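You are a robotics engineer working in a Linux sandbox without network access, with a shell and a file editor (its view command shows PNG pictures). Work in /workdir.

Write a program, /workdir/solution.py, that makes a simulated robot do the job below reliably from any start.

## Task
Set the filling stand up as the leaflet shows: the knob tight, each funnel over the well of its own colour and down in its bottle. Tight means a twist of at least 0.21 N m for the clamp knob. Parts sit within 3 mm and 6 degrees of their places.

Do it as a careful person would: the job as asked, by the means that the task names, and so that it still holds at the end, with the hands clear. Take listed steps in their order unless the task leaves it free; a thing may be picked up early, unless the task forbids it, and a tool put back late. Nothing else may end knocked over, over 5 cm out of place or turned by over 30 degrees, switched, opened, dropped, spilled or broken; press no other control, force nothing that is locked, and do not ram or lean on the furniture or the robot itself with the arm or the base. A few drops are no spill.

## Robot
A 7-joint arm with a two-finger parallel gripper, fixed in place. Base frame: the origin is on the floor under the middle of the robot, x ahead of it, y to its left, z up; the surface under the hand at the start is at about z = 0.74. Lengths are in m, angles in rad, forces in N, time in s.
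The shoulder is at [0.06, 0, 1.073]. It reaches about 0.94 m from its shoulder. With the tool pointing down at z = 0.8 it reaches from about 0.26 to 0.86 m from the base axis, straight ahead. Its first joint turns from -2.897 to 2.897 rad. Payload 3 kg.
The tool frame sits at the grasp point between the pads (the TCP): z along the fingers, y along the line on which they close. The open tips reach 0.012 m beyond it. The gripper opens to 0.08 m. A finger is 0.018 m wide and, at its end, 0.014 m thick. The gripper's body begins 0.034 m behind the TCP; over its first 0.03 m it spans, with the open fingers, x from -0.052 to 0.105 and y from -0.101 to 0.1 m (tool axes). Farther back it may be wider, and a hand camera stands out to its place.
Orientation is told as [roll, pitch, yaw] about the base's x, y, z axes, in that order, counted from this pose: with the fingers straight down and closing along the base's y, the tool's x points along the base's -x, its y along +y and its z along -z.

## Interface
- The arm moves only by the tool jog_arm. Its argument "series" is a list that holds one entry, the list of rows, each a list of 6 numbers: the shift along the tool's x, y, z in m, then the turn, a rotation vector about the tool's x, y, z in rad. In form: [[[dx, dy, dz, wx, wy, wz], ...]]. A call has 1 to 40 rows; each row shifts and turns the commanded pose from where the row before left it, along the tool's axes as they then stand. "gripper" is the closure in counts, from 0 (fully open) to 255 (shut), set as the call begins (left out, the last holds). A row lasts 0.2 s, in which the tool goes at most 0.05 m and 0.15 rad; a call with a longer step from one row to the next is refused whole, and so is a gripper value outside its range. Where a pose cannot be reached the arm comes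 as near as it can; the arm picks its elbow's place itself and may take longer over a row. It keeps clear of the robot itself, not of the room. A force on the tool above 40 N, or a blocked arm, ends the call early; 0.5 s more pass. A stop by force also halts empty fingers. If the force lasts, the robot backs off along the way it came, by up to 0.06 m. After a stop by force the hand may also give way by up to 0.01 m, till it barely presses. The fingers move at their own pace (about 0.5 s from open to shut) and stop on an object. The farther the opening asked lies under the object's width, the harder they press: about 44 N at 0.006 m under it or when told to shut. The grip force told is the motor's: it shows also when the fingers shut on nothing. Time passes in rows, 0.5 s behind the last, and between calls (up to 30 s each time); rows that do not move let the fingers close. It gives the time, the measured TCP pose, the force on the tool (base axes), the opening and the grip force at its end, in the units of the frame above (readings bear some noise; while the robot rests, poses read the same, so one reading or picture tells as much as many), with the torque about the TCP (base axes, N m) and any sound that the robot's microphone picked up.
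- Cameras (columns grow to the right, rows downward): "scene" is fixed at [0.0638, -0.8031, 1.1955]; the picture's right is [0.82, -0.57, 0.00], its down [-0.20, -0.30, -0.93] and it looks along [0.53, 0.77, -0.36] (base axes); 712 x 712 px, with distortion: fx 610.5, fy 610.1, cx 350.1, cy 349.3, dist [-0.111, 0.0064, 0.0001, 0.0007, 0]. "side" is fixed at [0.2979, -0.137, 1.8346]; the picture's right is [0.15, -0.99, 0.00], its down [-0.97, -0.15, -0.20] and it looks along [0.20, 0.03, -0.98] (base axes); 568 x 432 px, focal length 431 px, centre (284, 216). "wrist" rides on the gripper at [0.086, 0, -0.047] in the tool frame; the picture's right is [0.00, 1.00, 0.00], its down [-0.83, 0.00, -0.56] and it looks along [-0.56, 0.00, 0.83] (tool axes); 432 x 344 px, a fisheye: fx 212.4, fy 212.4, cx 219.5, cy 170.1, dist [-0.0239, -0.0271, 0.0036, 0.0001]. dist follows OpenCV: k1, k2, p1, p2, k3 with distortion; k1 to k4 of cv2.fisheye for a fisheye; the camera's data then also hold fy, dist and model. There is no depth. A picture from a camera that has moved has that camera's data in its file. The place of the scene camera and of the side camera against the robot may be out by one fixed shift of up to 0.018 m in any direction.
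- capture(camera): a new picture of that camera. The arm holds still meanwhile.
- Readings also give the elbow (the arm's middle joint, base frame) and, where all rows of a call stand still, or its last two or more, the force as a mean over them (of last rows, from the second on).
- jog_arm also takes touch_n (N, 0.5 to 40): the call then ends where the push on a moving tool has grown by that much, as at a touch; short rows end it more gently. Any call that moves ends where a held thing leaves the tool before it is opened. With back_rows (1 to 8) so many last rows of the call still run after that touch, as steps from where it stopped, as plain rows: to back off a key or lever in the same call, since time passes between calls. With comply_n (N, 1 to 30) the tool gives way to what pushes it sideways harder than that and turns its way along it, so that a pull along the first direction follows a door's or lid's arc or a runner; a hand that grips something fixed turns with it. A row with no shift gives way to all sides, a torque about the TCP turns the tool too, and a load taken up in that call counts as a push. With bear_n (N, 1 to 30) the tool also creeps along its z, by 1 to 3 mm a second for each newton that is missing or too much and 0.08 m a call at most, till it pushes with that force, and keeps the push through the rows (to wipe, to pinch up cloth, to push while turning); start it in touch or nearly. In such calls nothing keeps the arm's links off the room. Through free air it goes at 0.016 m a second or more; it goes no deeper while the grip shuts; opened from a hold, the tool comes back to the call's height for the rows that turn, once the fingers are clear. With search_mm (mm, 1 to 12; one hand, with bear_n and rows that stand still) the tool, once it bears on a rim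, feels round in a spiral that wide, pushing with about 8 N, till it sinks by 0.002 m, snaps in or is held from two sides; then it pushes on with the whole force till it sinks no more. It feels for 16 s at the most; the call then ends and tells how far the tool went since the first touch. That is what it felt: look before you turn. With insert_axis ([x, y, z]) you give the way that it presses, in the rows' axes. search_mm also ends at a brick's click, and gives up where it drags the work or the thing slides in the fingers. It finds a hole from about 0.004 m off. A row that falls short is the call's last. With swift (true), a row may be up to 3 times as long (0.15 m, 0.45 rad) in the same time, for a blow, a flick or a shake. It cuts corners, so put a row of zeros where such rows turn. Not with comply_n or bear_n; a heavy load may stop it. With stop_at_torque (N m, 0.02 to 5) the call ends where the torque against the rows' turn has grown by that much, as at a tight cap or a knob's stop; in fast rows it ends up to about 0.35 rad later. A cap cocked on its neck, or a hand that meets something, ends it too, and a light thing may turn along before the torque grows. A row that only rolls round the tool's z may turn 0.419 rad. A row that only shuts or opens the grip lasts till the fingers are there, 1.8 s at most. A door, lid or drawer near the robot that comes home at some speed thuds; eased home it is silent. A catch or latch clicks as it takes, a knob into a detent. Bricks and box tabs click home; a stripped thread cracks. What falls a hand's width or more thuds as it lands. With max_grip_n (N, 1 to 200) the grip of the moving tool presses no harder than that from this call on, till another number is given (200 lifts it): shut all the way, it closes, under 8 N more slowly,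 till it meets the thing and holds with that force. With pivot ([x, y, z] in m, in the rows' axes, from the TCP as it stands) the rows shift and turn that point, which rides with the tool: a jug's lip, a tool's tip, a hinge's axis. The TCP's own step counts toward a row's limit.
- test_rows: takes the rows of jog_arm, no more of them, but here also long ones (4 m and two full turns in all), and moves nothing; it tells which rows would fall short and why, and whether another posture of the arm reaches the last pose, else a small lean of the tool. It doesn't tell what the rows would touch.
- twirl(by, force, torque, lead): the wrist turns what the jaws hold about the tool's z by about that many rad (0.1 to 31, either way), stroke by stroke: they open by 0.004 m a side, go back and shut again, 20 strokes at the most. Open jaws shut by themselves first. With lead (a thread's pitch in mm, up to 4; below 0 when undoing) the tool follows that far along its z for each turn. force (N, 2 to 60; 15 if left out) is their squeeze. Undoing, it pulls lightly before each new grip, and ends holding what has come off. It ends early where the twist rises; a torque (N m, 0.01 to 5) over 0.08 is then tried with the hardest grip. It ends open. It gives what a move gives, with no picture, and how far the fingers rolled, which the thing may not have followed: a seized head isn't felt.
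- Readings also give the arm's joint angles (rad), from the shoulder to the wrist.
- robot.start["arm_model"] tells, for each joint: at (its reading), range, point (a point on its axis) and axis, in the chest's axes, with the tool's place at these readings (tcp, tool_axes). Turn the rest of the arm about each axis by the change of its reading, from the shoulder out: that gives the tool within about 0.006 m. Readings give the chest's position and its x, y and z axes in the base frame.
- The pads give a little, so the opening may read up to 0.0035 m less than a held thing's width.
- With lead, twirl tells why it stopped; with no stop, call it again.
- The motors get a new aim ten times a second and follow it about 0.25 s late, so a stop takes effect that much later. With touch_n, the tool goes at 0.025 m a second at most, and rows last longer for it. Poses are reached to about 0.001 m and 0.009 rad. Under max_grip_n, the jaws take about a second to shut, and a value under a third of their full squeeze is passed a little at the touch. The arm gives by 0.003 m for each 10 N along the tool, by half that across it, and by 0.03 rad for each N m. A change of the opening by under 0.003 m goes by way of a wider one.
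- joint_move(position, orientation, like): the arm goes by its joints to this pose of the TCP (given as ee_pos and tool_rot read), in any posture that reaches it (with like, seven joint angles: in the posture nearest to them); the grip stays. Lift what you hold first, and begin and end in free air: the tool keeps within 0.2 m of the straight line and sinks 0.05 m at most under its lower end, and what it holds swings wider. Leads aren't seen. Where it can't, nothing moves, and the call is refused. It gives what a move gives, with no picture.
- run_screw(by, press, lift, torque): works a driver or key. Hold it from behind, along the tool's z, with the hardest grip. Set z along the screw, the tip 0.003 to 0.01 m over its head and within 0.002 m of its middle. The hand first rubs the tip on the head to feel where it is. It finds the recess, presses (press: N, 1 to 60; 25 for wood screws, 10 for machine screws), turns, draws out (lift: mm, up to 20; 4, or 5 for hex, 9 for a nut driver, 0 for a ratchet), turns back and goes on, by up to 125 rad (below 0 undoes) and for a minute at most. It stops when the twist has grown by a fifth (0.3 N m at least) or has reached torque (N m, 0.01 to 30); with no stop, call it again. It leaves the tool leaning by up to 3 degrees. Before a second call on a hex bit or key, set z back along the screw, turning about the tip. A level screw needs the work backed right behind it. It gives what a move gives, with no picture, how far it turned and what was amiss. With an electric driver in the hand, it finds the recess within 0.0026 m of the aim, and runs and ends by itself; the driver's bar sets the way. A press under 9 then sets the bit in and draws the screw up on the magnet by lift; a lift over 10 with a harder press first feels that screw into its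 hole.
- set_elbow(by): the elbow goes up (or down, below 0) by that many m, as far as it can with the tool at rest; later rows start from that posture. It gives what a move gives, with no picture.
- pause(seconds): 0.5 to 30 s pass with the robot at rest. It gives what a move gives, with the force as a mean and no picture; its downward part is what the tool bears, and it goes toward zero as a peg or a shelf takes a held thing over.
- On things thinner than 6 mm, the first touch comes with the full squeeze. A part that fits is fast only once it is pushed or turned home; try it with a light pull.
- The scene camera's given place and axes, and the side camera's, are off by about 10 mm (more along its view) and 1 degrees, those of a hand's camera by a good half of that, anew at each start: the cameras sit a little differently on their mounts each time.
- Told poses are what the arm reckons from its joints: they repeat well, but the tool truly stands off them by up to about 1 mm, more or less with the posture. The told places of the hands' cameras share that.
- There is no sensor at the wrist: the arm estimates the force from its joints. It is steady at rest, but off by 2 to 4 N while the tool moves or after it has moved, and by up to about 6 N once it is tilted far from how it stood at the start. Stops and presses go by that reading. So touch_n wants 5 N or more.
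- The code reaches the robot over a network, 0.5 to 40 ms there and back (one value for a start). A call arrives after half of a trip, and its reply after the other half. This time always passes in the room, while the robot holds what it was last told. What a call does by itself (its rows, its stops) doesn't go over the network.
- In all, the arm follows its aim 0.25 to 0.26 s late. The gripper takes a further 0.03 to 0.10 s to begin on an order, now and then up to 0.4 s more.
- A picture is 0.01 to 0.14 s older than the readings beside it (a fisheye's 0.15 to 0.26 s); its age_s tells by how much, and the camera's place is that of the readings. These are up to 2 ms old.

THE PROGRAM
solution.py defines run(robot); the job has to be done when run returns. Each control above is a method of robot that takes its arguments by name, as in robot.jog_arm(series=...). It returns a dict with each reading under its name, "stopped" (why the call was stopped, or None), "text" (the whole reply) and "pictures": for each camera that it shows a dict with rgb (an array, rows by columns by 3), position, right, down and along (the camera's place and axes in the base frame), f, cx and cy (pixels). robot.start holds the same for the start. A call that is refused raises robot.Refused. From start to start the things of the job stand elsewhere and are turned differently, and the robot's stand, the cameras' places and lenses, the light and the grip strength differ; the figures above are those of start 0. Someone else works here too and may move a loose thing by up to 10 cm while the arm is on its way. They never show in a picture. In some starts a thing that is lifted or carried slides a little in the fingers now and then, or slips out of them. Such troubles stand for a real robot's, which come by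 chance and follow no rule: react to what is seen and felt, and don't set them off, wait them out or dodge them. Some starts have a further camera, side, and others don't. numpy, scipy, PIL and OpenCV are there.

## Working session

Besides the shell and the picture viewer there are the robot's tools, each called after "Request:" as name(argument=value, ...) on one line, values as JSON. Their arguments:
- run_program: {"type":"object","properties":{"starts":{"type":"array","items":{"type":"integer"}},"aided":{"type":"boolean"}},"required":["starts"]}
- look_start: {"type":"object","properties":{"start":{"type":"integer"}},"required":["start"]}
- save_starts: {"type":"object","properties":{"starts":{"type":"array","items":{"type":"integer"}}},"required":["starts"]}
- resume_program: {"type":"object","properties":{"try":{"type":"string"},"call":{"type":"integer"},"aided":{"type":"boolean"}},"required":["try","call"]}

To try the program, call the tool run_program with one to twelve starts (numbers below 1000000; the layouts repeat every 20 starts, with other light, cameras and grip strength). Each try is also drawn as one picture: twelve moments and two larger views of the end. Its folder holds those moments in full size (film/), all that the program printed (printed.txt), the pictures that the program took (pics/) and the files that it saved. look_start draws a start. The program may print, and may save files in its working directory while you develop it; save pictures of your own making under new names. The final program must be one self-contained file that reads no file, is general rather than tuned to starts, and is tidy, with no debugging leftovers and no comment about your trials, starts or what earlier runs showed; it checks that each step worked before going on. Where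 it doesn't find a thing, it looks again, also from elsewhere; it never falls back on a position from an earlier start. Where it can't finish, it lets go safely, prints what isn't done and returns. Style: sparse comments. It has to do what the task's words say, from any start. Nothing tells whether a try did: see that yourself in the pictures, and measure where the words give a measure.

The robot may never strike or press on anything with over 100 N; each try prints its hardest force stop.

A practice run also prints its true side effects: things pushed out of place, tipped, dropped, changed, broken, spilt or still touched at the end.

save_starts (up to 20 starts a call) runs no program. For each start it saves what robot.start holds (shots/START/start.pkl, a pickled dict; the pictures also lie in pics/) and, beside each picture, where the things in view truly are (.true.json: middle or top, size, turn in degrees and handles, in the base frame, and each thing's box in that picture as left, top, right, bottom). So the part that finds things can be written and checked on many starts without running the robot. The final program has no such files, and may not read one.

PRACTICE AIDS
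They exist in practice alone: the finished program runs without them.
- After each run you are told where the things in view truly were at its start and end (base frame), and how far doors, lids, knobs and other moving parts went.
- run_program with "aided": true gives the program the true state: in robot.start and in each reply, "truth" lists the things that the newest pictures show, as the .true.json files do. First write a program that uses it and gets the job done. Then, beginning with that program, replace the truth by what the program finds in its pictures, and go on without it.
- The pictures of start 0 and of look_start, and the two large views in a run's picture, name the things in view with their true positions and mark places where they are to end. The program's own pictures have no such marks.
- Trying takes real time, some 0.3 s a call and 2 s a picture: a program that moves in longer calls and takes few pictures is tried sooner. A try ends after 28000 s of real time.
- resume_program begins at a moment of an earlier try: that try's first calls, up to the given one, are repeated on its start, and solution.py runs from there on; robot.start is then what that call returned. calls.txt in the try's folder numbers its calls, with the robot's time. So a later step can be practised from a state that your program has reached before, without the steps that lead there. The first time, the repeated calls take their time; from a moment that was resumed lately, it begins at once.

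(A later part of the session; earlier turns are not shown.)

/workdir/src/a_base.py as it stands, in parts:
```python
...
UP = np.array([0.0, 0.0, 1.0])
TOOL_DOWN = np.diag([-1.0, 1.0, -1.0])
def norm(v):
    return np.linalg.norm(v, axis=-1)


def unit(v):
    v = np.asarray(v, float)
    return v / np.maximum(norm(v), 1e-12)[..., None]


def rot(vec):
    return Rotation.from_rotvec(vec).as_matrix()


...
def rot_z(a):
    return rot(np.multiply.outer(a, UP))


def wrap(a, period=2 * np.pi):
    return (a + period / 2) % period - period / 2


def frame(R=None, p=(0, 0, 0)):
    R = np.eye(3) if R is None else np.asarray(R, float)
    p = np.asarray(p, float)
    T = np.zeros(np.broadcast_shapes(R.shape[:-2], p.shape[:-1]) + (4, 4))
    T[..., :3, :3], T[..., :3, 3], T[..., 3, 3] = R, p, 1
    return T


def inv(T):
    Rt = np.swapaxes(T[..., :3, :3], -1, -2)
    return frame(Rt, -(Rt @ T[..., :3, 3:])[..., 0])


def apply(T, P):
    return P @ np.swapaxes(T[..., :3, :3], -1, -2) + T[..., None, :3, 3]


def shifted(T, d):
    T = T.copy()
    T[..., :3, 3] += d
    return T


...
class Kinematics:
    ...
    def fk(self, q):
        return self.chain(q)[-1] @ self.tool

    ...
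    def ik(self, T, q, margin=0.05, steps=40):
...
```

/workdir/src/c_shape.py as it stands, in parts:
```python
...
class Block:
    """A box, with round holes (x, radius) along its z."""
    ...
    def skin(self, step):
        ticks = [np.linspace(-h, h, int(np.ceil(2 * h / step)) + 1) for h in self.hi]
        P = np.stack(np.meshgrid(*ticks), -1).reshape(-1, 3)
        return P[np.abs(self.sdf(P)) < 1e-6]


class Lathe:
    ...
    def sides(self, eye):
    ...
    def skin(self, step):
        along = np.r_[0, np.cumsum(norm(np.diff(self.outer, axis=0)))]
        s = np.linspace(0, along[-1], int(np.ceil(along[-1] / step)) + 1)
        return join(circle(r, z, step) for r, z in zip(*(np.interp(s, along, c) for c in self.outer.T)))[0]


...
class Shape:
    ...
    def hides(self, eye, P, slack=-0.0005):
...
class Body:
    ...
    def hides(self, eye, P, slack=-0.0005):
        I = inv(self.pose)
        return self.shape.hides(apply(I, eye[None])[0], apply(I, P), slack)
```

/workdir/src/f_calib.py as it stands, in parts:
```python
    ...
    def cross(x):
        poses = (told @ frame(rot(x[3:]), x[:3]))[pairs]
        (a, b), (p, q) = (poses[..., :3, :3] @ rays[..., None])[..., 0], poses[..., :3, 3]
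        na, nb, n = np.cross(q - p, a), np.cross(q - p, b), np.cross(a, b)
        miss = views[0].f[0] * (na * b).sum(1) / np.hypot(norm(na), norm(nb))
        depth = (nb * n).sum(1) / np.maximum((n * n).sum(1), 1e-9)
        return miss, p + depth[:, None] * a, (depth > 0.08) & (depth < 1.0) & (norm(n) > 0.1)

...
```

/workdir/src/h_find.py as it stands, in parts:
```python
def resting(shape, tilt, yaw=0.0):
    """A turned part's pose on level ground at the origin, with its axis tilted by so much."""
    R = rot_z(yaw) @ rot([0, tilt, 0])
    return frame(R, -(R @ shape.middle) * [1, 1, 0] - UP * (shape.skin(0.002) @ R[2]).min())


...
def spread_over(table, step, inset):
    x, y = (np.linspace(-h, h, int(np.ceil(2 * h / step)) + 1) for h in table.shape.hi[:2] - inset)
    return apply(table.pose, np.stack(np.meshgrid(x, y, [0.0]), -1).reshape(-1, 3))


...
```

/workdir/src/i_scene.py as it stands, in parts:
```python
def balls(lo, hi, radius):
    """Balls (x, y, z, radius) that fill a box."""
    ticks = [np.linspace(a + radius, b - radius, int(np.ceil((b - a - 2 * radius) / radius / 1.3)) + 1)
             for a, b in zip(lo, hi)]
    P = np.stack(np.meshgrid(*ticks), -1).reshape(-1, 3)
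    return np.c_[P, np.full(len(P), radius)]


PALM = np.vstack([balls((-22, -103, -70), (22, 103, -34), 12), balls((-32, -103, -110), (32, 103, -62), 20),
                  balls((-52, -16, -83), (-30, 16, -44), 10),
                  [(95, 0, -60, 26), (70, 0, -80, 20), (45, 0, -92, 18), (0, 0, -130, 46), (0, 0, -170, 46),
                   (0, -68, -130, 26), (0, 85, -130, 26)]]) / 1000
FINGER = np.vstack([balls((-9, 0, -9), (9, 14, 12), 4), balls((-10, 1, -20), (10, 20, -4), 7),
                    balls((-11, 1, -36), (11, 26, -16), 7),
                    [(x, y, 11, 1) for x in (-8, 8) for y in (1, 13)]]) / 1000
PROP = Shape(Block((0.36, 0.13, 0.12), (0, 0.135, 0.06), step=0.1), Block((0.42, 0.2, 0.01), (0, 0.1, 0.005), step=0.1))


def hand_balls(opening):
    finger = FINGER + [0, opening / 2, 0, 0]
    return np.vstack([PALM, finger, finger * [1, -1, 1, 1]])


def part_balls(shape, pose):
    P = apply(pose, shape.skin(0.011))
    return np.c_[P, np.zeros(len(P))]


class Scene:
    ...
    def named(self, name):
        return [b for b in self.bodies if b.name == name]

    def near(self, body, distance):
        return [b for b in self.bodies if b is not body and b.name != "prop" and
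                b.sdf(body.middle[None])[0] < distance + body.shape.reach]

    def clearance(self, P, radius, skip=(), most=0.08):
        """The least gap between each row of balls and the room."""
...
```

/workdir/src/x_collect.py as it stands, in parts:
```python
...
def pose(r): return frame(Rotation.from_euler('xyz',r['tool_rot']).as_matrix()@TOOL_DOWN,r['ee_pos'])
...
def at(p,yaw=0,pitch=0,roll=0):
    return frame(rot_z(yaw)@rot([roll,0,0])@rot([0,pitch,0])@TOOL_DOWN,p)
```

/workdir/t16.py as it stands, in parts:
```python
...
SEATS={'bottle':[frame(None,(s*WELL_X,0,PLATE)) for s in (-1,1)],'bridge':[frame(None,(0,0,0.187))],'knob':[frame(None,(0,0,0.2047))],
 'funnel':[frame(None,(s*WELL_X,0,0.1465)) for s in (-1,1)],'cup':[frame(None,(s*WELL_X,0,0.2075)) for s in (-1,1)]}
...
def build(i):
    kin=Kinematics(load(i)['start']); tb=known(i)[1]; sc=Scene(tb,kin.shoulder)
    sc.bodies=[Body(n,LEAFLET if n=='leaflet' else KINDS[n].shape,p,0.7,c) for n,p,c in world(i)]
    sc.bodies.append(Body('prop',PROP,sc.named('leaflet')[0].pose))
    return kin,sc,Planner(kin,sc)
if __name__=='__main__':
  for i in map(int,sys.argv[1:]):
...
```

View /workdir/v/a.png

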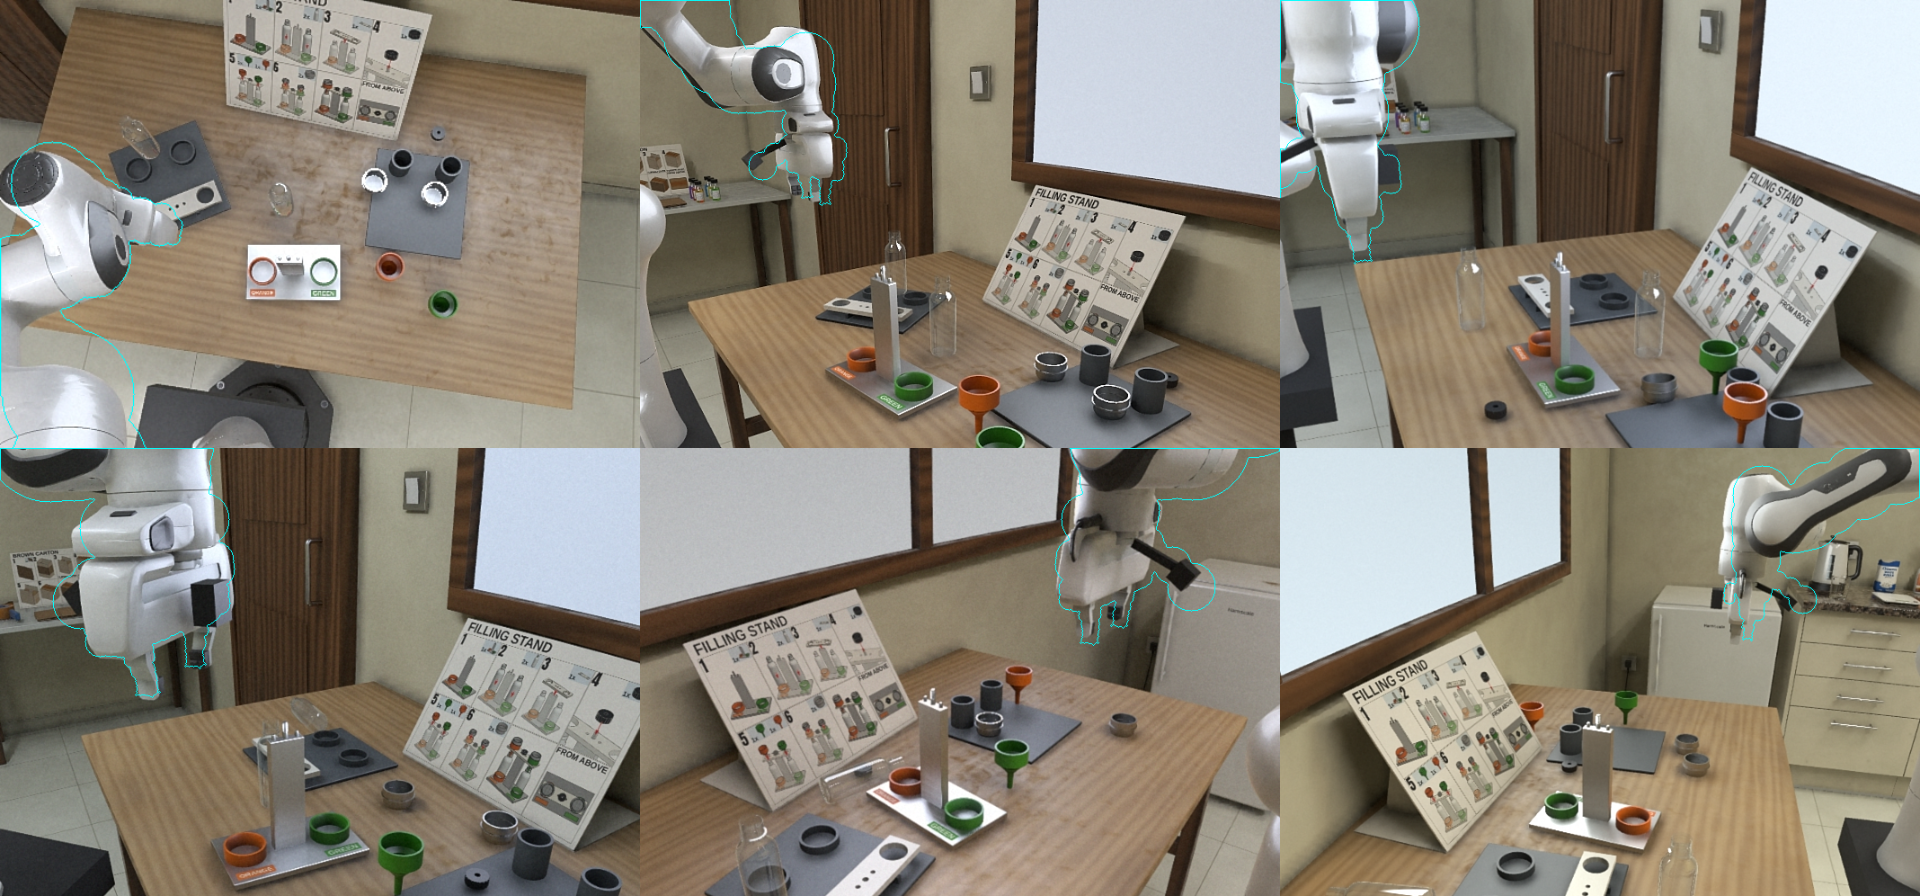

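```bash
cd /workdir && python3 - <<'EOF'
s=open('src/i_scene.py').read()
s=s.replace('''                  [(95, 0, -60, 26), (70, 0, -80, 20), (45, 0, -92, 18), (0, 0, -130, 46), (0, 0, -170, 46),
                   (0, -68, -130, 26), (0, 85, -130, 26)]]) / 1000''','''                  balls((-44, -95, -146), (44, -45, -106), 20),
                  [(95, 0, -61, 22), (72, 0, -78, 14), (48, 0, -89, 14), (0, 0, -130, 46), (0, 0, -170, 46),
                   (0, 55, -120, 16), (0, 90, -118, 20)]]) / 1000''')
open('src/i_scene.py','w').write(s)
EOF
cat > src/j_plan.py <<'EOF'


def grasps_across(width, lo, hi, leans, floor=-99, ceiling=999, balance=None, slide=0, final=True):
    """Many grasps across the stretch from lo to hi of a part's axis (mm, degrees); the pads keep
    between floor and ceiling. Gives their tool poses in the part's frame, widths, flaws and `final`."""
    rng, n = np.random.default_rng(0), 16000
    plain = np.meshgrid(np.arange(-135, 136, 15), np.arange(0, 360, 15), np.linspace(lo - 5, hi + 5, 11), [0], [0])
    wild = (rng.uniform(-150, 150, n), rng.uniform(0, 360, n), rng.uniform(lo - 9, hi + 9, n),
            rng.uniform(-8, 8, n), rng.uniform(-slide, slide, n))
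    lean, turn, h, x, along = (np.r_[a.ravel(), b] for a, b in zip(plain, wild))
    c, s = np.cos(np.radians(lean)), np.sin(np.radians(lean))
    t = np.linspace(lo, hi, hi - lo + 1)[:, None] - h
    u, w = x * c + t * s, x * s - t * c
    overlap = ((np.abs(u) <= 6) & (w >= -6) & (w <= 9)).sum(0)
    below, above = np.where(c > 0, 12, -9) * c + 9 * np.abs(s), np.where(c > 0, 9, -12) * c + 9 * np.abs(s)
    k = (overlap > 3) & (h - below > floor) & (h + above < ceiling) & (np.abs(lean) >= leans[0]) & (np.abs(lean) <= leans[1])
    flaw = np.maximum(1 - overlap / 10, 0) + 0.04 * np.abs(x) + 0.008 * np.abs(along)
    flaw += 0.003 * np.abs(h - (lo + hi) / 2) if balance is None else 0.015 * np.abs(h - balance)
    tools = frame(rot_z(np.radians(np.round(turn / 180) * 180 if slide else turn))) @ \
        frame(rot(np.outer(np.radians(lean), [0, 1, 0])) @ TOOL_DOWN, np.c_[x + along, 0 * x, h] / 1000)
    return tools[k], np.full(k.sum(), width / 1000), flaw[k], np.full(k.sum(), final)


GRASPS = {name: [np.concatenate(column) for column in zip(*bands)] for name, bands in {
    "bottle": [grasps_across(26, 129, 154, (0, 100), floor=128),
               grasps_across(49, 6, 106, (40, 140), balance=70, final=False)],
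    "bridge": [grasps_across(52, 0, 10, (0, 50), slide=50)],
    "knob": [grasps_across(30, 0, 18, (0, 100))],
    "funnel": [grasps_across(58, 51, 80, (0, 150)),
               grasps_across(11, 2, 28, (40, 150), ceiling=30, balance=55, final=False)],
    "cup": [grasps_across(54.6, 21, 33, (0, 150), floor=21.5)]}.items()}
RESTS = {"bottle": (0, SIDE), "bridge": (0,), "knob": (0,), "funnel": (1.27,), "cup": (0, 1.35)}


def lean_cost(tools):
    lean = np.arccos(np.clip(-tools[..., 2, 2], -1, 1))
    return np.where(lean < 1.7, 0.3 * lean + 0.4 * lean ** 2, np.inf)


def squared(part, pose, heading):
    """The same pose of a turned part, with its x axis in the upright plane through its axis."""
    if part.name == "bridge":
        return pose
    axis = pose[:3, 2]
    y = unit(np.cross(axis, rot_z(heading)[:, 0] if abs(axis[2]) > 0.999 else UP))
    return frame(np.c_[np.cross(y, axis), y, axis], pose[:3, 3])


class Stance:
    """The tool at a part that lies at `pose`, the shifts by which it leaves, and the posture at their end."""

    def __init__(self, cost, pose, tool, way, q, width, opening):
        self.cost, self.pose, self.tool, self.way, self.q = cost, pose, tool, way, q
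        self.width, self.opening, self.grasp = width, opening, inv(pose) @ tool


class Goal:
    """Where a part is to go: down into a seat from `rise` over it, or just onto the table."""

    def __init__(self, pose, rise=None, fixture=()):
        self.pose, self.rise, self.fixture = pose, rise, fixture


class Planner:
    def __init__(self, kin, scene):
        self.kin, self.scene = kin, scene
        p, a = kin.point, kin.axis
        wrist = np.array([(0, -0.005), (0, 0.04), (0, 0.08), (-0.06, 0.08), (-0.11, 0.06), (-0.16, 0.025)])
        self.links = [(3, np.array([p[3], p[4] - 0.34 * a[4], p[4] - 0.27 * a[4], p[4] - 0.2 * a[4]]), 0.065),
                      (4, p[4] + wrist @ a[4:6], 0.054),
                      (5, kin.tool[:3, 3] - np.outer([0.2, 0.24], kin.tool[:3, 2]), 0.05)]

    def heading(self, P):
        return np.arctan2(P[..., 1] - self.kin.shoulder[1], P[..., 0] - self.kin.shoulder[0])

    def postures(self, tools, swivel=0.0):
        q = np.tile([0, 0.3, 0, 1.9, 0, 0.9, 0.0], (len(tools), 1))
        q[:, 0], q[:, 2] = self.heading(tools[:, :3, 3] - 0.2 * tools[:, :3, 2]) - 0.6 * swivel, swivel
        R = np.swapaxes(self.kin.fk(q)[:, :3, :3], 1, 2) @ tools[:, :3, :3]
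        middle = (self.kin.lo[6] + self.kin.hi[6]) / 2
        q[:, 6] = middle + wrap(np.arctan2(R[:, 1, 0] - R[:, 0, 1], R[:, 0, 0] + R[:, 1, 1]) - middle)
        return self.kin.ik(tools, q, margin=0.1)

    @staticmethod
    def stretch(elbow):
        return np.where(elbow > 0.58, 2 * np.maximum(1.15 - elbow, 0) ** 2, np.inf)

    def least_stretch(self, tools):
        """The stretch of the arm for these tool poses at best, from the lengths of its links alone."""
        d = tools[:, :3, 3] - 0.207 * tools[:, :3, 2] - self.kin.shoulder
        axial = (d * tools[:, :3, 2]).sum(1)
        far = np.hypot(axial, np.sqrt(np.maximum((d * d).sum(1) - axial ** 2, 0)) - 0.088)
        return self.stretch(0.467 + 2 * np.arccos(np.minimum(far / 0.7194, 1)))

    def strain(self, q):
        room = np.minimum(q - self.kin.lo, self.kin.hi - q)
        return 6 * (np.maximum(0.4 - room, 0) ** 2).sum(-1) + self.stretch(q[..., 3])

    def link_gap(self, q, skip=()):
        chain = self.kin.chain(q)
        P = np.concatenate([apply(chain[k], points) for k, points, _ in self.links], -2)
        radii = np.concatenate([np.full(len(points), r) for _, points, r in self.links])
        return self.scene.clearance(P, radii, skip)

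    def gap(self, q, load, skip=()):
        return np.minimum(self.link_gap(q, skip), self.scene.gap(self.kin.fk(q), load, skip))

    def hand_gap(self, part, pose, tools, openings):
        """The hand's room towards the part itself, and towards everything else."""
        hand = hand_balls(openings)
        P = apply(tools, hand[..., :3])
        return (part.at(pose).sdf(P) - hand[..., 3]).min(-1), self.scene.clearance(P, hand[..., 3], [part], 0.015)

    def openings(self, part, pose, tools, widths):
        """How far the fingers can open at each tool pose, and a price for tight quarters."""
        cost, opening = np.full(len(tools), np.inf), np.zeros(len(tools))
        k = np.flatnonzero(self.scene.gap(tools, PALM[PALM[:, 3] > 0.013], [part], 0.002) > 0.0015)
        for spare, price in ((0.009, 0.5), (0.014, 0.2), (0.022, 0)):
            k = k[np.minimum(*self.hand_gap(part, pose, tools[k], widths[k] + spare)) > 0.0015]
            room, raised = (self.hand_gap(part, pose, shifted(tools[k], z * UP), widths[k] + spare)[1] for z in (0, 0.012))
            tight = price + 1.6 * (1 - raised / 0.015) ** 2 + 150 * np.maximum(0.004 - room, 0)
            opening[k] = np.where(tight < cost[k], widths[k] + spare, opening[k])
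            cost[k] = np.minimum(cost[k], tight)
        k = np.flatnonzero(cost < np.inf)
        cost[k[self.hand_gap(part, pose, tools[k], widths[k])[0] < -0.0012]] = np.inf
        return cost, opening

    def stances(self, part, goal, tools, widths, prior):
        """The usable ones of the tool poses at the part, were it at the goal, with the cheapest first."""
        cost, opening = self.openings(part, goal.pose, tools, widths)
        cost += prior
        k = np.argsort(cost)[:np.isfinite(cost).sum()]
        k = np.r_[k[:30], k[30::len(k) // 30 + 1]]
        back = unit(UP - tools[:, :3, 2] + 1e-6)
        ways = np.stack([0 * back + 0.02 * UP, 0.02 * UP + 0.08 * back if goal.rise is None else 0 * back + goal.rise * UP], 1)
        stops = [0 * back] + [ways[:, 0] + s * (ways[:, 1] - ways[:, 0]) for s in np.linspace(0, 1, 6)]
        load, skip = part_balls(part.shape, goal.pose), [part, *goal.fixture]
        sunk = min(0.002, self.scene.gap(np.eye(4), load, skip) - 0.001)
        for shifts in stops[1:]:
            k = k[np.minimum(*self.hand_gap(part, goal.pose, shifted(tools[k], shifts[k]), opening[k])) > 0.0015]
            k = k[self.scene.gap(frame(None, shifts[k]), load, skip, 0.01) > sunk]
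        found = []
        for swivels in ((0,), (-1.3, -0.7, 0.7, 1.3)):
            i, swivel = np.repeat(k, len(swivels)), np.tile(swivels, len(k))
            q, ok = self.postures(tools[i], swivel)
            extra = np.zeros(len(i))
            for shifts in stops[::2]:
                i, q, extra, swivel = i[ok], q[ok], extra[ok], swivel[ok]
                q, ok = self.kin.ik(shifted(tools[i], shifts[i]), q, margin=0.08, steps=15)
                room = self.link_gap(q, [part])
                extra = np.maximum(extra, self.strain(q) + np.maximum(1 - room / 0.04, 0) + 0.3 * np.abs(swivel))
                ok &= (room > 0.01) & (extra < np.inf)
            found += [Stance(cost[j] + e, goal.pose, tools[j], ways[j], posture, widths[j], opening[j])
                      for j, posture, e in zip(i[ok], q[ok], extra[ok])]
            if not len(k) or any(s.cost < cost[k].min() + 0.5 for s in found):
                break
        return sorted(found, key=lambda s: s.cost)

    def placing(self, part, goal, grasp, width):
        """The stances for bringing the part to the goal in this grasp, turned any way that makes no odds."""
        turns = frame(rot_z(np.radians(np.arange(0, 360, 180 if part.name == "bridge" else 10))))
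        tools = squared(part, goal.pose, self.heading(goal.pose[:3, 3])) @ turns @ grasp
        tools = tools[np.isfinite(lean_cost(tools) + self.least_stretch(tools))]
        return self.stances(part, goal, tools, np.full(len(tools), width), lean_cost(tools))

    def picks(self, part, pose, final, effort):
        """Yields a least cost and stances for taking the part up, batch by batch, the likeliest first."""
        grasps, widths, flaws, finals = GRASPS[part.name]
        tools = squared(part, pose, self.heading(pose[:3, 3])) @ grasps
        prior = flaws + lean_cost(tools)
        rank = prior + self.least_stretch(tools) + (np.where(finals, lean_cost(grasps), np.inf) if final else 0)
        rank[apply(tools, hand_balls(0.03)[::7, :3])[..., 2].min(1) < self.scene.level + 0.002] = np.inf
        for k in np.split(np.argsort(rank)[:np.isfinite(rank).sum()], [120, 500, 1400, 3000, 5500, 9000])[:effort]:
            if len(k):
                yield rank[k[0]], self.stances(part, Goal(pose), tools[k], widths[k], prior[k])

    def transfer(self, part, pose, goals, effort=7):
        """The cheapest way to one of the goals: (cost, stance for the pick, goal)."""
        best, tried = (np.inf, None, None), []
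        for least, stances in self.picks(part, pose, goals[0].rise is not None, effort):
            for pick in stances:
                lean = np.arctan2((pick.grasp[:3, 0] * [0, 0, 1]).sum(), -pick.grasp[2, 2])
                mark = np.r_[lean / 0.2, pick.grasp[2, 3] / 0.004]
                if pick.cost + 0.15 < best[0] and len(tried) < 4 * effort and all(norm(mark - m) > 1 for m in tried):
                    tried.append(mark)
                    for goal in goals:
                        place = self.placing(part, goal, pick.grasp, pick.width)
                        if place and pick.cost + place[0].cost < best[0]:
                            best = (pick.cost + place[0].cost, pick, goal)
            if best[0] < least + 0.7:
                break
        return best

    def free_spots(self, part, count):
        """Roomy places on the table within easy reach."""
        P = spread_over(self.scene.table, 0.02, 0.11)
        room = np.min([b.sdf(P + 0.01 * UP) - 0.06 * (b.name == "stand") for b in self.scene.bodies if b is not part], 0)
        far = norm(P[:, :2] - self.kin.shoulder[:2])
        score, spots = np.minimum(room, 0.15) - 0.4 * np.abs(far - 0.55) - 0.04 * norm(P - part.middle), []
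        for k in np.argsort(-score):
            if room[k] > part.shape.reach and len(spots) < count and all(norm(P[k] - s) > 0.1 for s in spots):
                spots.append(P[k])
        return spots

    def rests(self, part):
        """Goals on free table, in the ways in which the part can lie."""
        turns = {tilt: np.radians([0, 45, 90, 135, 180, 225, 270, 315] if tilt else
                                  [0, 45, 90, 135] if part.name == "bridge" else [0]) for tilt in RESTS[part.name]}
        return [Goal(shifted(resting(part.shape, tilt, self.heading(p) + yaw), p + 0.002 * UP))
                for p in self.free_spots(part, 2) for tilt in turns for yaw in turns[tilt]]

    def staging(self, part, goals):
        """The cheapest way to a free place on the table from which one of the goals can be reached."""
        picks = []
        for least, stances in self.picks(part, part.pose, False, 7):
            picks = sorted(picks + stances, key=lambda s: s.cost)
            if picks and picks[0].cost < least + 0.7:
                break
        best, onward = (np.inf, None, None), {}
        for pick in picks[:1] + picks[4::len(picks) // 3 + 1]:
            ways = [(s.cost, rest) for rest in self.rests(part) for s in self.placing(part, rest, pick.grasp, pick.width)[:1]]
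            for cost, rest in sorted(ways, key=lambda w: w[0])[:6]:
                key = rest.pose.tobytes()
                if key not in onward and pick.cost + cost + 0.5 < best[0]:
                    changed = abs(rest.pose[2, 2] - part.pose[2, 2]) > 0.5
                    onward[key] = min(self.transfer(part, rest.pose, goals, 2)[0] if goals else 0, 8 - 2 * changed)
                if pick.cost + cost + onward.get(key, np.inf) < best[0]:
                    best = (pick.cost + cost + onward[key], pick, rest)
            if best[0] < pick.cost + 3:
                break
        return best

    def route(self, start, goal, load, skip=()):
        """Postures to go by; the room kept around the arm widens away from both ends."""
        ends = np.array([start, goal])
        tips, gaps = self.kin.fk(ends), np.minimum(self.gap(ends, load, skip), 0.02) - 0.003
        inward = -rot_z(self.heading(tips[:, :3, 3]))[:, :, 0]
        raised = [ends] + [self.kin.ik(shifted(tips, h * UP + r * inward), ends, 0.1)[0]
                           for h, r in ((0.07, 0.02), (0.15, 0.06), (0.26, 0.12))]
        routes = [[start] + [a[0]] * (a is not ends) + [b[1]] * (b is not ends) + [goal] for a in raised for b in raised]
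        vias = np.random.default_rng(0).normal(ends.mean(0) - [0, 0.6, 0, 0, 0, 0, 0], 0.4, (40, 7))
        detours = [[start, raised[i % 4][0], np.clip(via, self.kin.lo + 0.2, self.kin.hi - 0.2), raised[i % 4][1], goal]
                   for i, via in enumerate(vias)]
        known = {}

        def clear(a, b, slope, most):
            key = a.tobytes() + b.tobytes()
            if key not in known:
                q = np.linspace(a, b, int(norm((b - a) * [1, 1, 0.7, 0.7, 0.4, 0.4, 0.2]) / 0.025) + 2)
                known[key] = self.gap(q, load, skip), norm(self.kin.fk(q)[:, None, :3, 3] - tips[:, :3, 3])
            room, away = known[key]
            return (room >= np.minimum((gaps + slope * away).min(1), most)).all()

        for options, slope, most in ((routes, 0.35, 0.07), (routes, 0.1, 0.03), (detours, 0.05, 0.02)):
            for way in sorted(options, key=lambda w: (norm(np.diff(w, axis=0)) + 0.1).sum()):
                if all(clear(a, b, slope, most) for a, b in zip(way, way[1:])):
                    return way[1:]
        return None

    def outlooks(self, body, distance, count, camera, q, load, skip=(), taken=()):
        """Postures from which the camera sees the body well, from different sides."""
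        angles = np.stack(np.meshgrid([0, -0.35], np.radians(np.arange(0, 360, 30)), [0, 0.3], [1, 1.3]), -1).reshape(-1, 4)
        R = rot_z(self.heading(body.middle)) @ rot(np.outer(angles[:, 0], [0, 1, 0])) @ rot_z(angles[:, 1]) @ \
            rot(np.outer(angles[:, 2], [0, 1, 0])) @ TOOL_DOWN
        along = R @ camera[:3, 2]
        eyes = body.middle - distance * angles[:, 3:] * along
        tools = frame(R, eyes - R @ camera[:3, 3])
        postures, ok = self.postures(tools)
        cost = np.where(ok & (self.gap(postures, load, skip) > 0.03), self.strain(postures), np.inf)
        cost += 2 * (angles[:, 3] - 1) + 3 * np.maximum(along[:, 2] + 0.75, 0)
        P, others = apply(body.pose, body.shape.skin(body.shape.reach / 2.5)), self.scene.near(body, 0.1)
        for k in np.flatnonzero(cost < np.inf):
            hidden = [b.hides(eyes[k], P, -0.001) for b in others if b not in skip and not b.shape.clear]
            cost[k] += 2 * np.any(hidden, 0).mean() if hidden else 0
        chosen, taken = [], list(taken)
        for _ in range(count):
            alike = sum(2.5 * np.exp(-(norm(along - d) / 0.55) ** 2) for d in taken)
            total = cost + alike + 0.15 * norm(postures - (chosen[-1] if chosen else q))
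            k = np.argmin(total)
            if total[k] < np.inf:
                chosen.append(postures[k])
                taken.append(along[k])
        return chosen
EOF
python3 - <<'EOF'
s=open('/workdir/src/i_scene.py').read()
s=s.replace('''def hand_balls(opening):
    finger = FINGER + [0, opening / 2, 0, 0]
    return np.vstack([PALM, finger, finger * [1, -1, 1, 1]])
''','''HAND = np.vstack([PALM, FINGER, FINGER * [1, -1, 1, 1]])
SPREAD = np.outer(np.repeat([0, 0.5, -0.5], [len(PALM), len(FINGER), len(FINGER)]), [0, 1, 0, 0])


def hand_balls(opening):
    return HAND + np.multiply.outer(opening, SPREAD)
''').replace('''PROP = Shape(Block((0.36, 0.13, 0.12), (0, 0.135, 0.06), step=0.1), Block((0.42, 0.2, 0.01), (0, 0.1, 0.005), step=0.1))


''','''PROP = Shape(Block((0.36, 0.13, 0.12), (0, 0.135, 0.06), step=0.1), Block((0.42, 0.2, 0.002), (0, 0.1, 0.001), step=0.1))
''')
open('/workdir/src/i_scene.py','w').write(s)
s=open('/workdir/t16.py').read()
a=s.index("if __name__")
s=s[:a]+'''def desc(c,pk):
    G=pk.grasp
    return '%.1f(%.1f l%d g%d h%d o%d e%.2f)'%(c,pk.cost,np.degrees(np.arccos(min(1,-pk.tool[2,2]))),np.degrees(np.arccos(min(1,-G[2,2]))),G[2,3]*1000,(pk.opening-pk.width)*1000,pk.q[3])
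if __name__=='__main__':
  for i in map(int,sys.argv[1:]):
    kin,sc,pl=build(i); st=sc.named('stand')[0]; fix=[st]; t=time.time(); s=''
    for name in ('bottle','bridge','knob','funnel','cup'):
        seats=list(SEATS[name])
        for part in sorted(sc.named(name),key=lambda b:b.pose[2,2]):
            my=seats if name!='funnel' else [SEATS[name][int(part.tint>0)]]
            goals=[Goal(st.pose@S,max(0.06,0.235-S[2,3]),fix) for S in my]
            c,pk,g=pl.transfer(part,part.pose,goals); n=goals.index(g) if g else 0
            if c>0.8: s+=' %s:%s'%(name[:3],desc(c,pk) if pk else 'NONE')
            if c>3:
                c,pk,g=pl.staging(part,goals); s+='->'+(desc(c,pk) if pk else 'NONE')
            part.pose=st.pose@my[n]; fix.append(part)
            if name=='knob': part.pose=shifted(part.pose,-0.0077*UP)
            if name!='funnel': seats.pop(n)
    print(i,'%.0fs'%(time.time()-t),s,flush=True)
'''
open('/workdir/t16.py','w').write(s)
EOF
export OMP_NUM_THREADS=1 OPENBLAS_NUM_THREADS=1
python3 t16.py 0 1 2 3 4 5 6 7 8 9 > v/o1.txt 2>&1 &  python3 t16.py 10 11 12 13 14 15 16 17 18 19 > v/o2.txt 2>&1; wait; cat v/o1.txt v/o2.txt
```

```text
0 7s  kno:2.4(2.3 l19 g19 h15 o22 e1.10)
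1 27s  bot:NONE->1.5(0.4 l18 g108 h60 o22 e1.22) fun:3.9(2.1 l28 g95 h58 o22 e1.14)->3.0(2.1 l28 g95 h58 o22 e1.14)
2 6s  bot:0.8(0.5 l23 g23 h149 o22 e0.96) fun:1.4(0.6 l21 g59 h77 o22 e1.00)
3 6s  cup:1.0(0.9 l16 g16 h35 o22 e1.03)
4 7s  kno:0.9(0.7 l15 g15 h17 o22 e1.52) fun:0.9(0.7 l31 g31 h74 o22 e1.16)
5 6s 
6 6s  cup:0.8(0.6 l18 g29 h37 o22 e1.28)
7 22s  bot:NONE->1.6(0.5 l17 g104 h60 o22 e1.11) cup:0.8(0.7 l15 g15 h35 o22 e1.00)
8 23s  bot:NONE->2.8(1.6 l26 g115 h36 o22 e1.17)
9 7s  bot:2.2(0.7 l7 g89 h138 o22 e1.52)
10 6s 
11 8s  bot:2.0(1.3 l40 g57 h154 o14 e1.11) kno:1.9(1.8 l22 g22 h19 o22 e0.89)
12 23s  bot:NONE->1.0(0.0 l0 g89 h66 o22 e1.27) fun:2.1(1.7 l45 g45 h77 o14 e1.15)
13 20s  bot:NONE->1.6(0.5 l18 g108 h60 o22 e1.14) fun:1.2(0.7 l45 g45 h77 o22 e1.22)
14 7s  fun:2.2(0.8 l14 g88 h71 o22 e0.77)
15 8s  bot:1.3(0.1 l13 g78 h145 o22 e1.17) kno:1.1(0.8 l19 g29 h23 o22 e2.11) fun:1.0(0.7 l31 g31 h74 o22 e1.14)
16 23s  bot:NONE->2.3(1.1 l31 g117 h42 o22 e1.34)
17 9s  bot:2.2(1.0 l30 g82 h139 o14 e1.89) bot:1.6(0.3 l29 g59 h144 o22 e1.88)
18 5s  fun:1.1(0.8 l29 g29 h81 o22 e1.15)
19 5s  fun:NONE->NONE
```

```bash
cd /workdir && sed -n 1,40p run1.py | cut -c1-220; echo ------; cat run4.py | cut -c1-220 | head -50; echo -----; tail -12 runs/012_start6/printed.txt | cut -c1-400
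```

```text
def run(robot):
    a=A(robot)
    st=[t for t in robot.start['truth'] if t['name']=='filling stand'][0]
    c=np.array(st['centre']); az=np.arctan2(c[1],c[0]-0.06)
    for d in (-44,-22,0,22,44):
        if a.jm(hand(az+np.radians(d),0.48,1.10,0.25)): a.cap(tag='A')
    for d,y in ((40,0.0),(20,0.0),(0,0.0),(-20,0.0),(-40,0.0)):
        if a.jm(hand(az+np.radians(d),0.69,1.07,0.2,y)): a.cap(tag='B')
    for y in (-1.5,0,1.5):
        if a.jm(at([c[0],c[1],1.02],az+y,0.0)): a.cap(tag='S')
    a.cap('scene')
    pickle.dump(dict(start=robot.start,log=a.log),open('log.pkl','wb'))
------
def run(robot):
    a=A(robot)
    def tr():
        T=robot.capture(camera='wrist')['truth']; return [t['yaw'] for n in ('filling stand','funnel bridge','clamp knob') for t in T if t['name']==n]
    def txt(): print([l for l in a.r['text'].split('\n') if l.startswith(('t:','ee','stop','fingers','strokes','sound'))])
    def tq(n=16):
        T=np.array([robot.jog_arm(series=[[[0]*6]])['torque'][2] for _ in range(n)]); return '%.3f(%.2f)'%(T.mean(),T.std())
    def roll(x,n=2,**kw):
        a.r=robot.jog_arm(series=[[[0,0,0,0,0,x/n]]*n],**kw)
        if a.r['stopped'] or 'sound' in a.r['text'] or 'heard' in a.r['text']: print(a.r['text'])
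    a.go(shifted(pose(a.r),[0,0,-0.012]))
    a.r=robot.twirl(by=31,force=15,torque=0.2,lead=1.0); txt(); print(tr(),tq(6))
    for k in range(12):
        a.r=robot.jog_arm(series=[[[0]*6]],gripper=255,max_grip_n=200)
        roll(0.25,5); w=tq(20); y=a.r['tool_rot'][2]; f=a.r['finger_force']
        a.r=robot.jog_arm(series=[[[0]*6]],gripper=130); print(k,y,a.r['tool_rot'][2],f,w,tq(6),tr())
        if k%4==3: roll(-1.1,5); roll(0.1)
-----
0 -1.532 -1.554 42.1 0.270(0.18) 0.177(0.03) [-88.0, -87.0, -43.0]
1 -1.78 -1.801 41.9 0.301(0.14) 0.058(0.02) [-88.0, -87.0, -57.0]
2 -2.027 -2.049 41.4 0.540(0.15) 0.095(0.06) [-88.0, -88.0, -69.0]
3 -2.281 -2.301 41.7 0.318(0.12) 0.150(0.01) [-88.0, -88.0, -70.0]
4 -1.532 -1.554 42.0 0.312(0.13) 0.168(0.01) [-88.0, -88.0, -70.0]
5 -1.787 -1.801 41.7 0.072(0.11) 0.208(0.03) [-88.0, -88.0, -70.0]
6 -2.021 -2.047 42.0 0.427(0.15) 0.188(0.01) [-88.0, -88.0, -71.0]
7 -2.279 -2.299 41.9 0.279(0.11) 0.120(0.01) [-88.0, -88.0, -72.0]
8 -1.531 -1.541 42.4 0.330(0.11) 0.085(0.08) [-88.0, -88.0, -72.0]
9 -1.789 -1.801 41.7 0.002(0.14) 0.053(0.02) [-88.0, -88.0, -72.0]
10 -2.028 -2.042 41.7 0.256(0.20) -0.025(0.03) [-88.0, -88.0, -72.0]
11 -2.279 -2.29 42.0 0.314(0.13) 0.110(0.01) [-88.0, -88.0, -72.0]
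```

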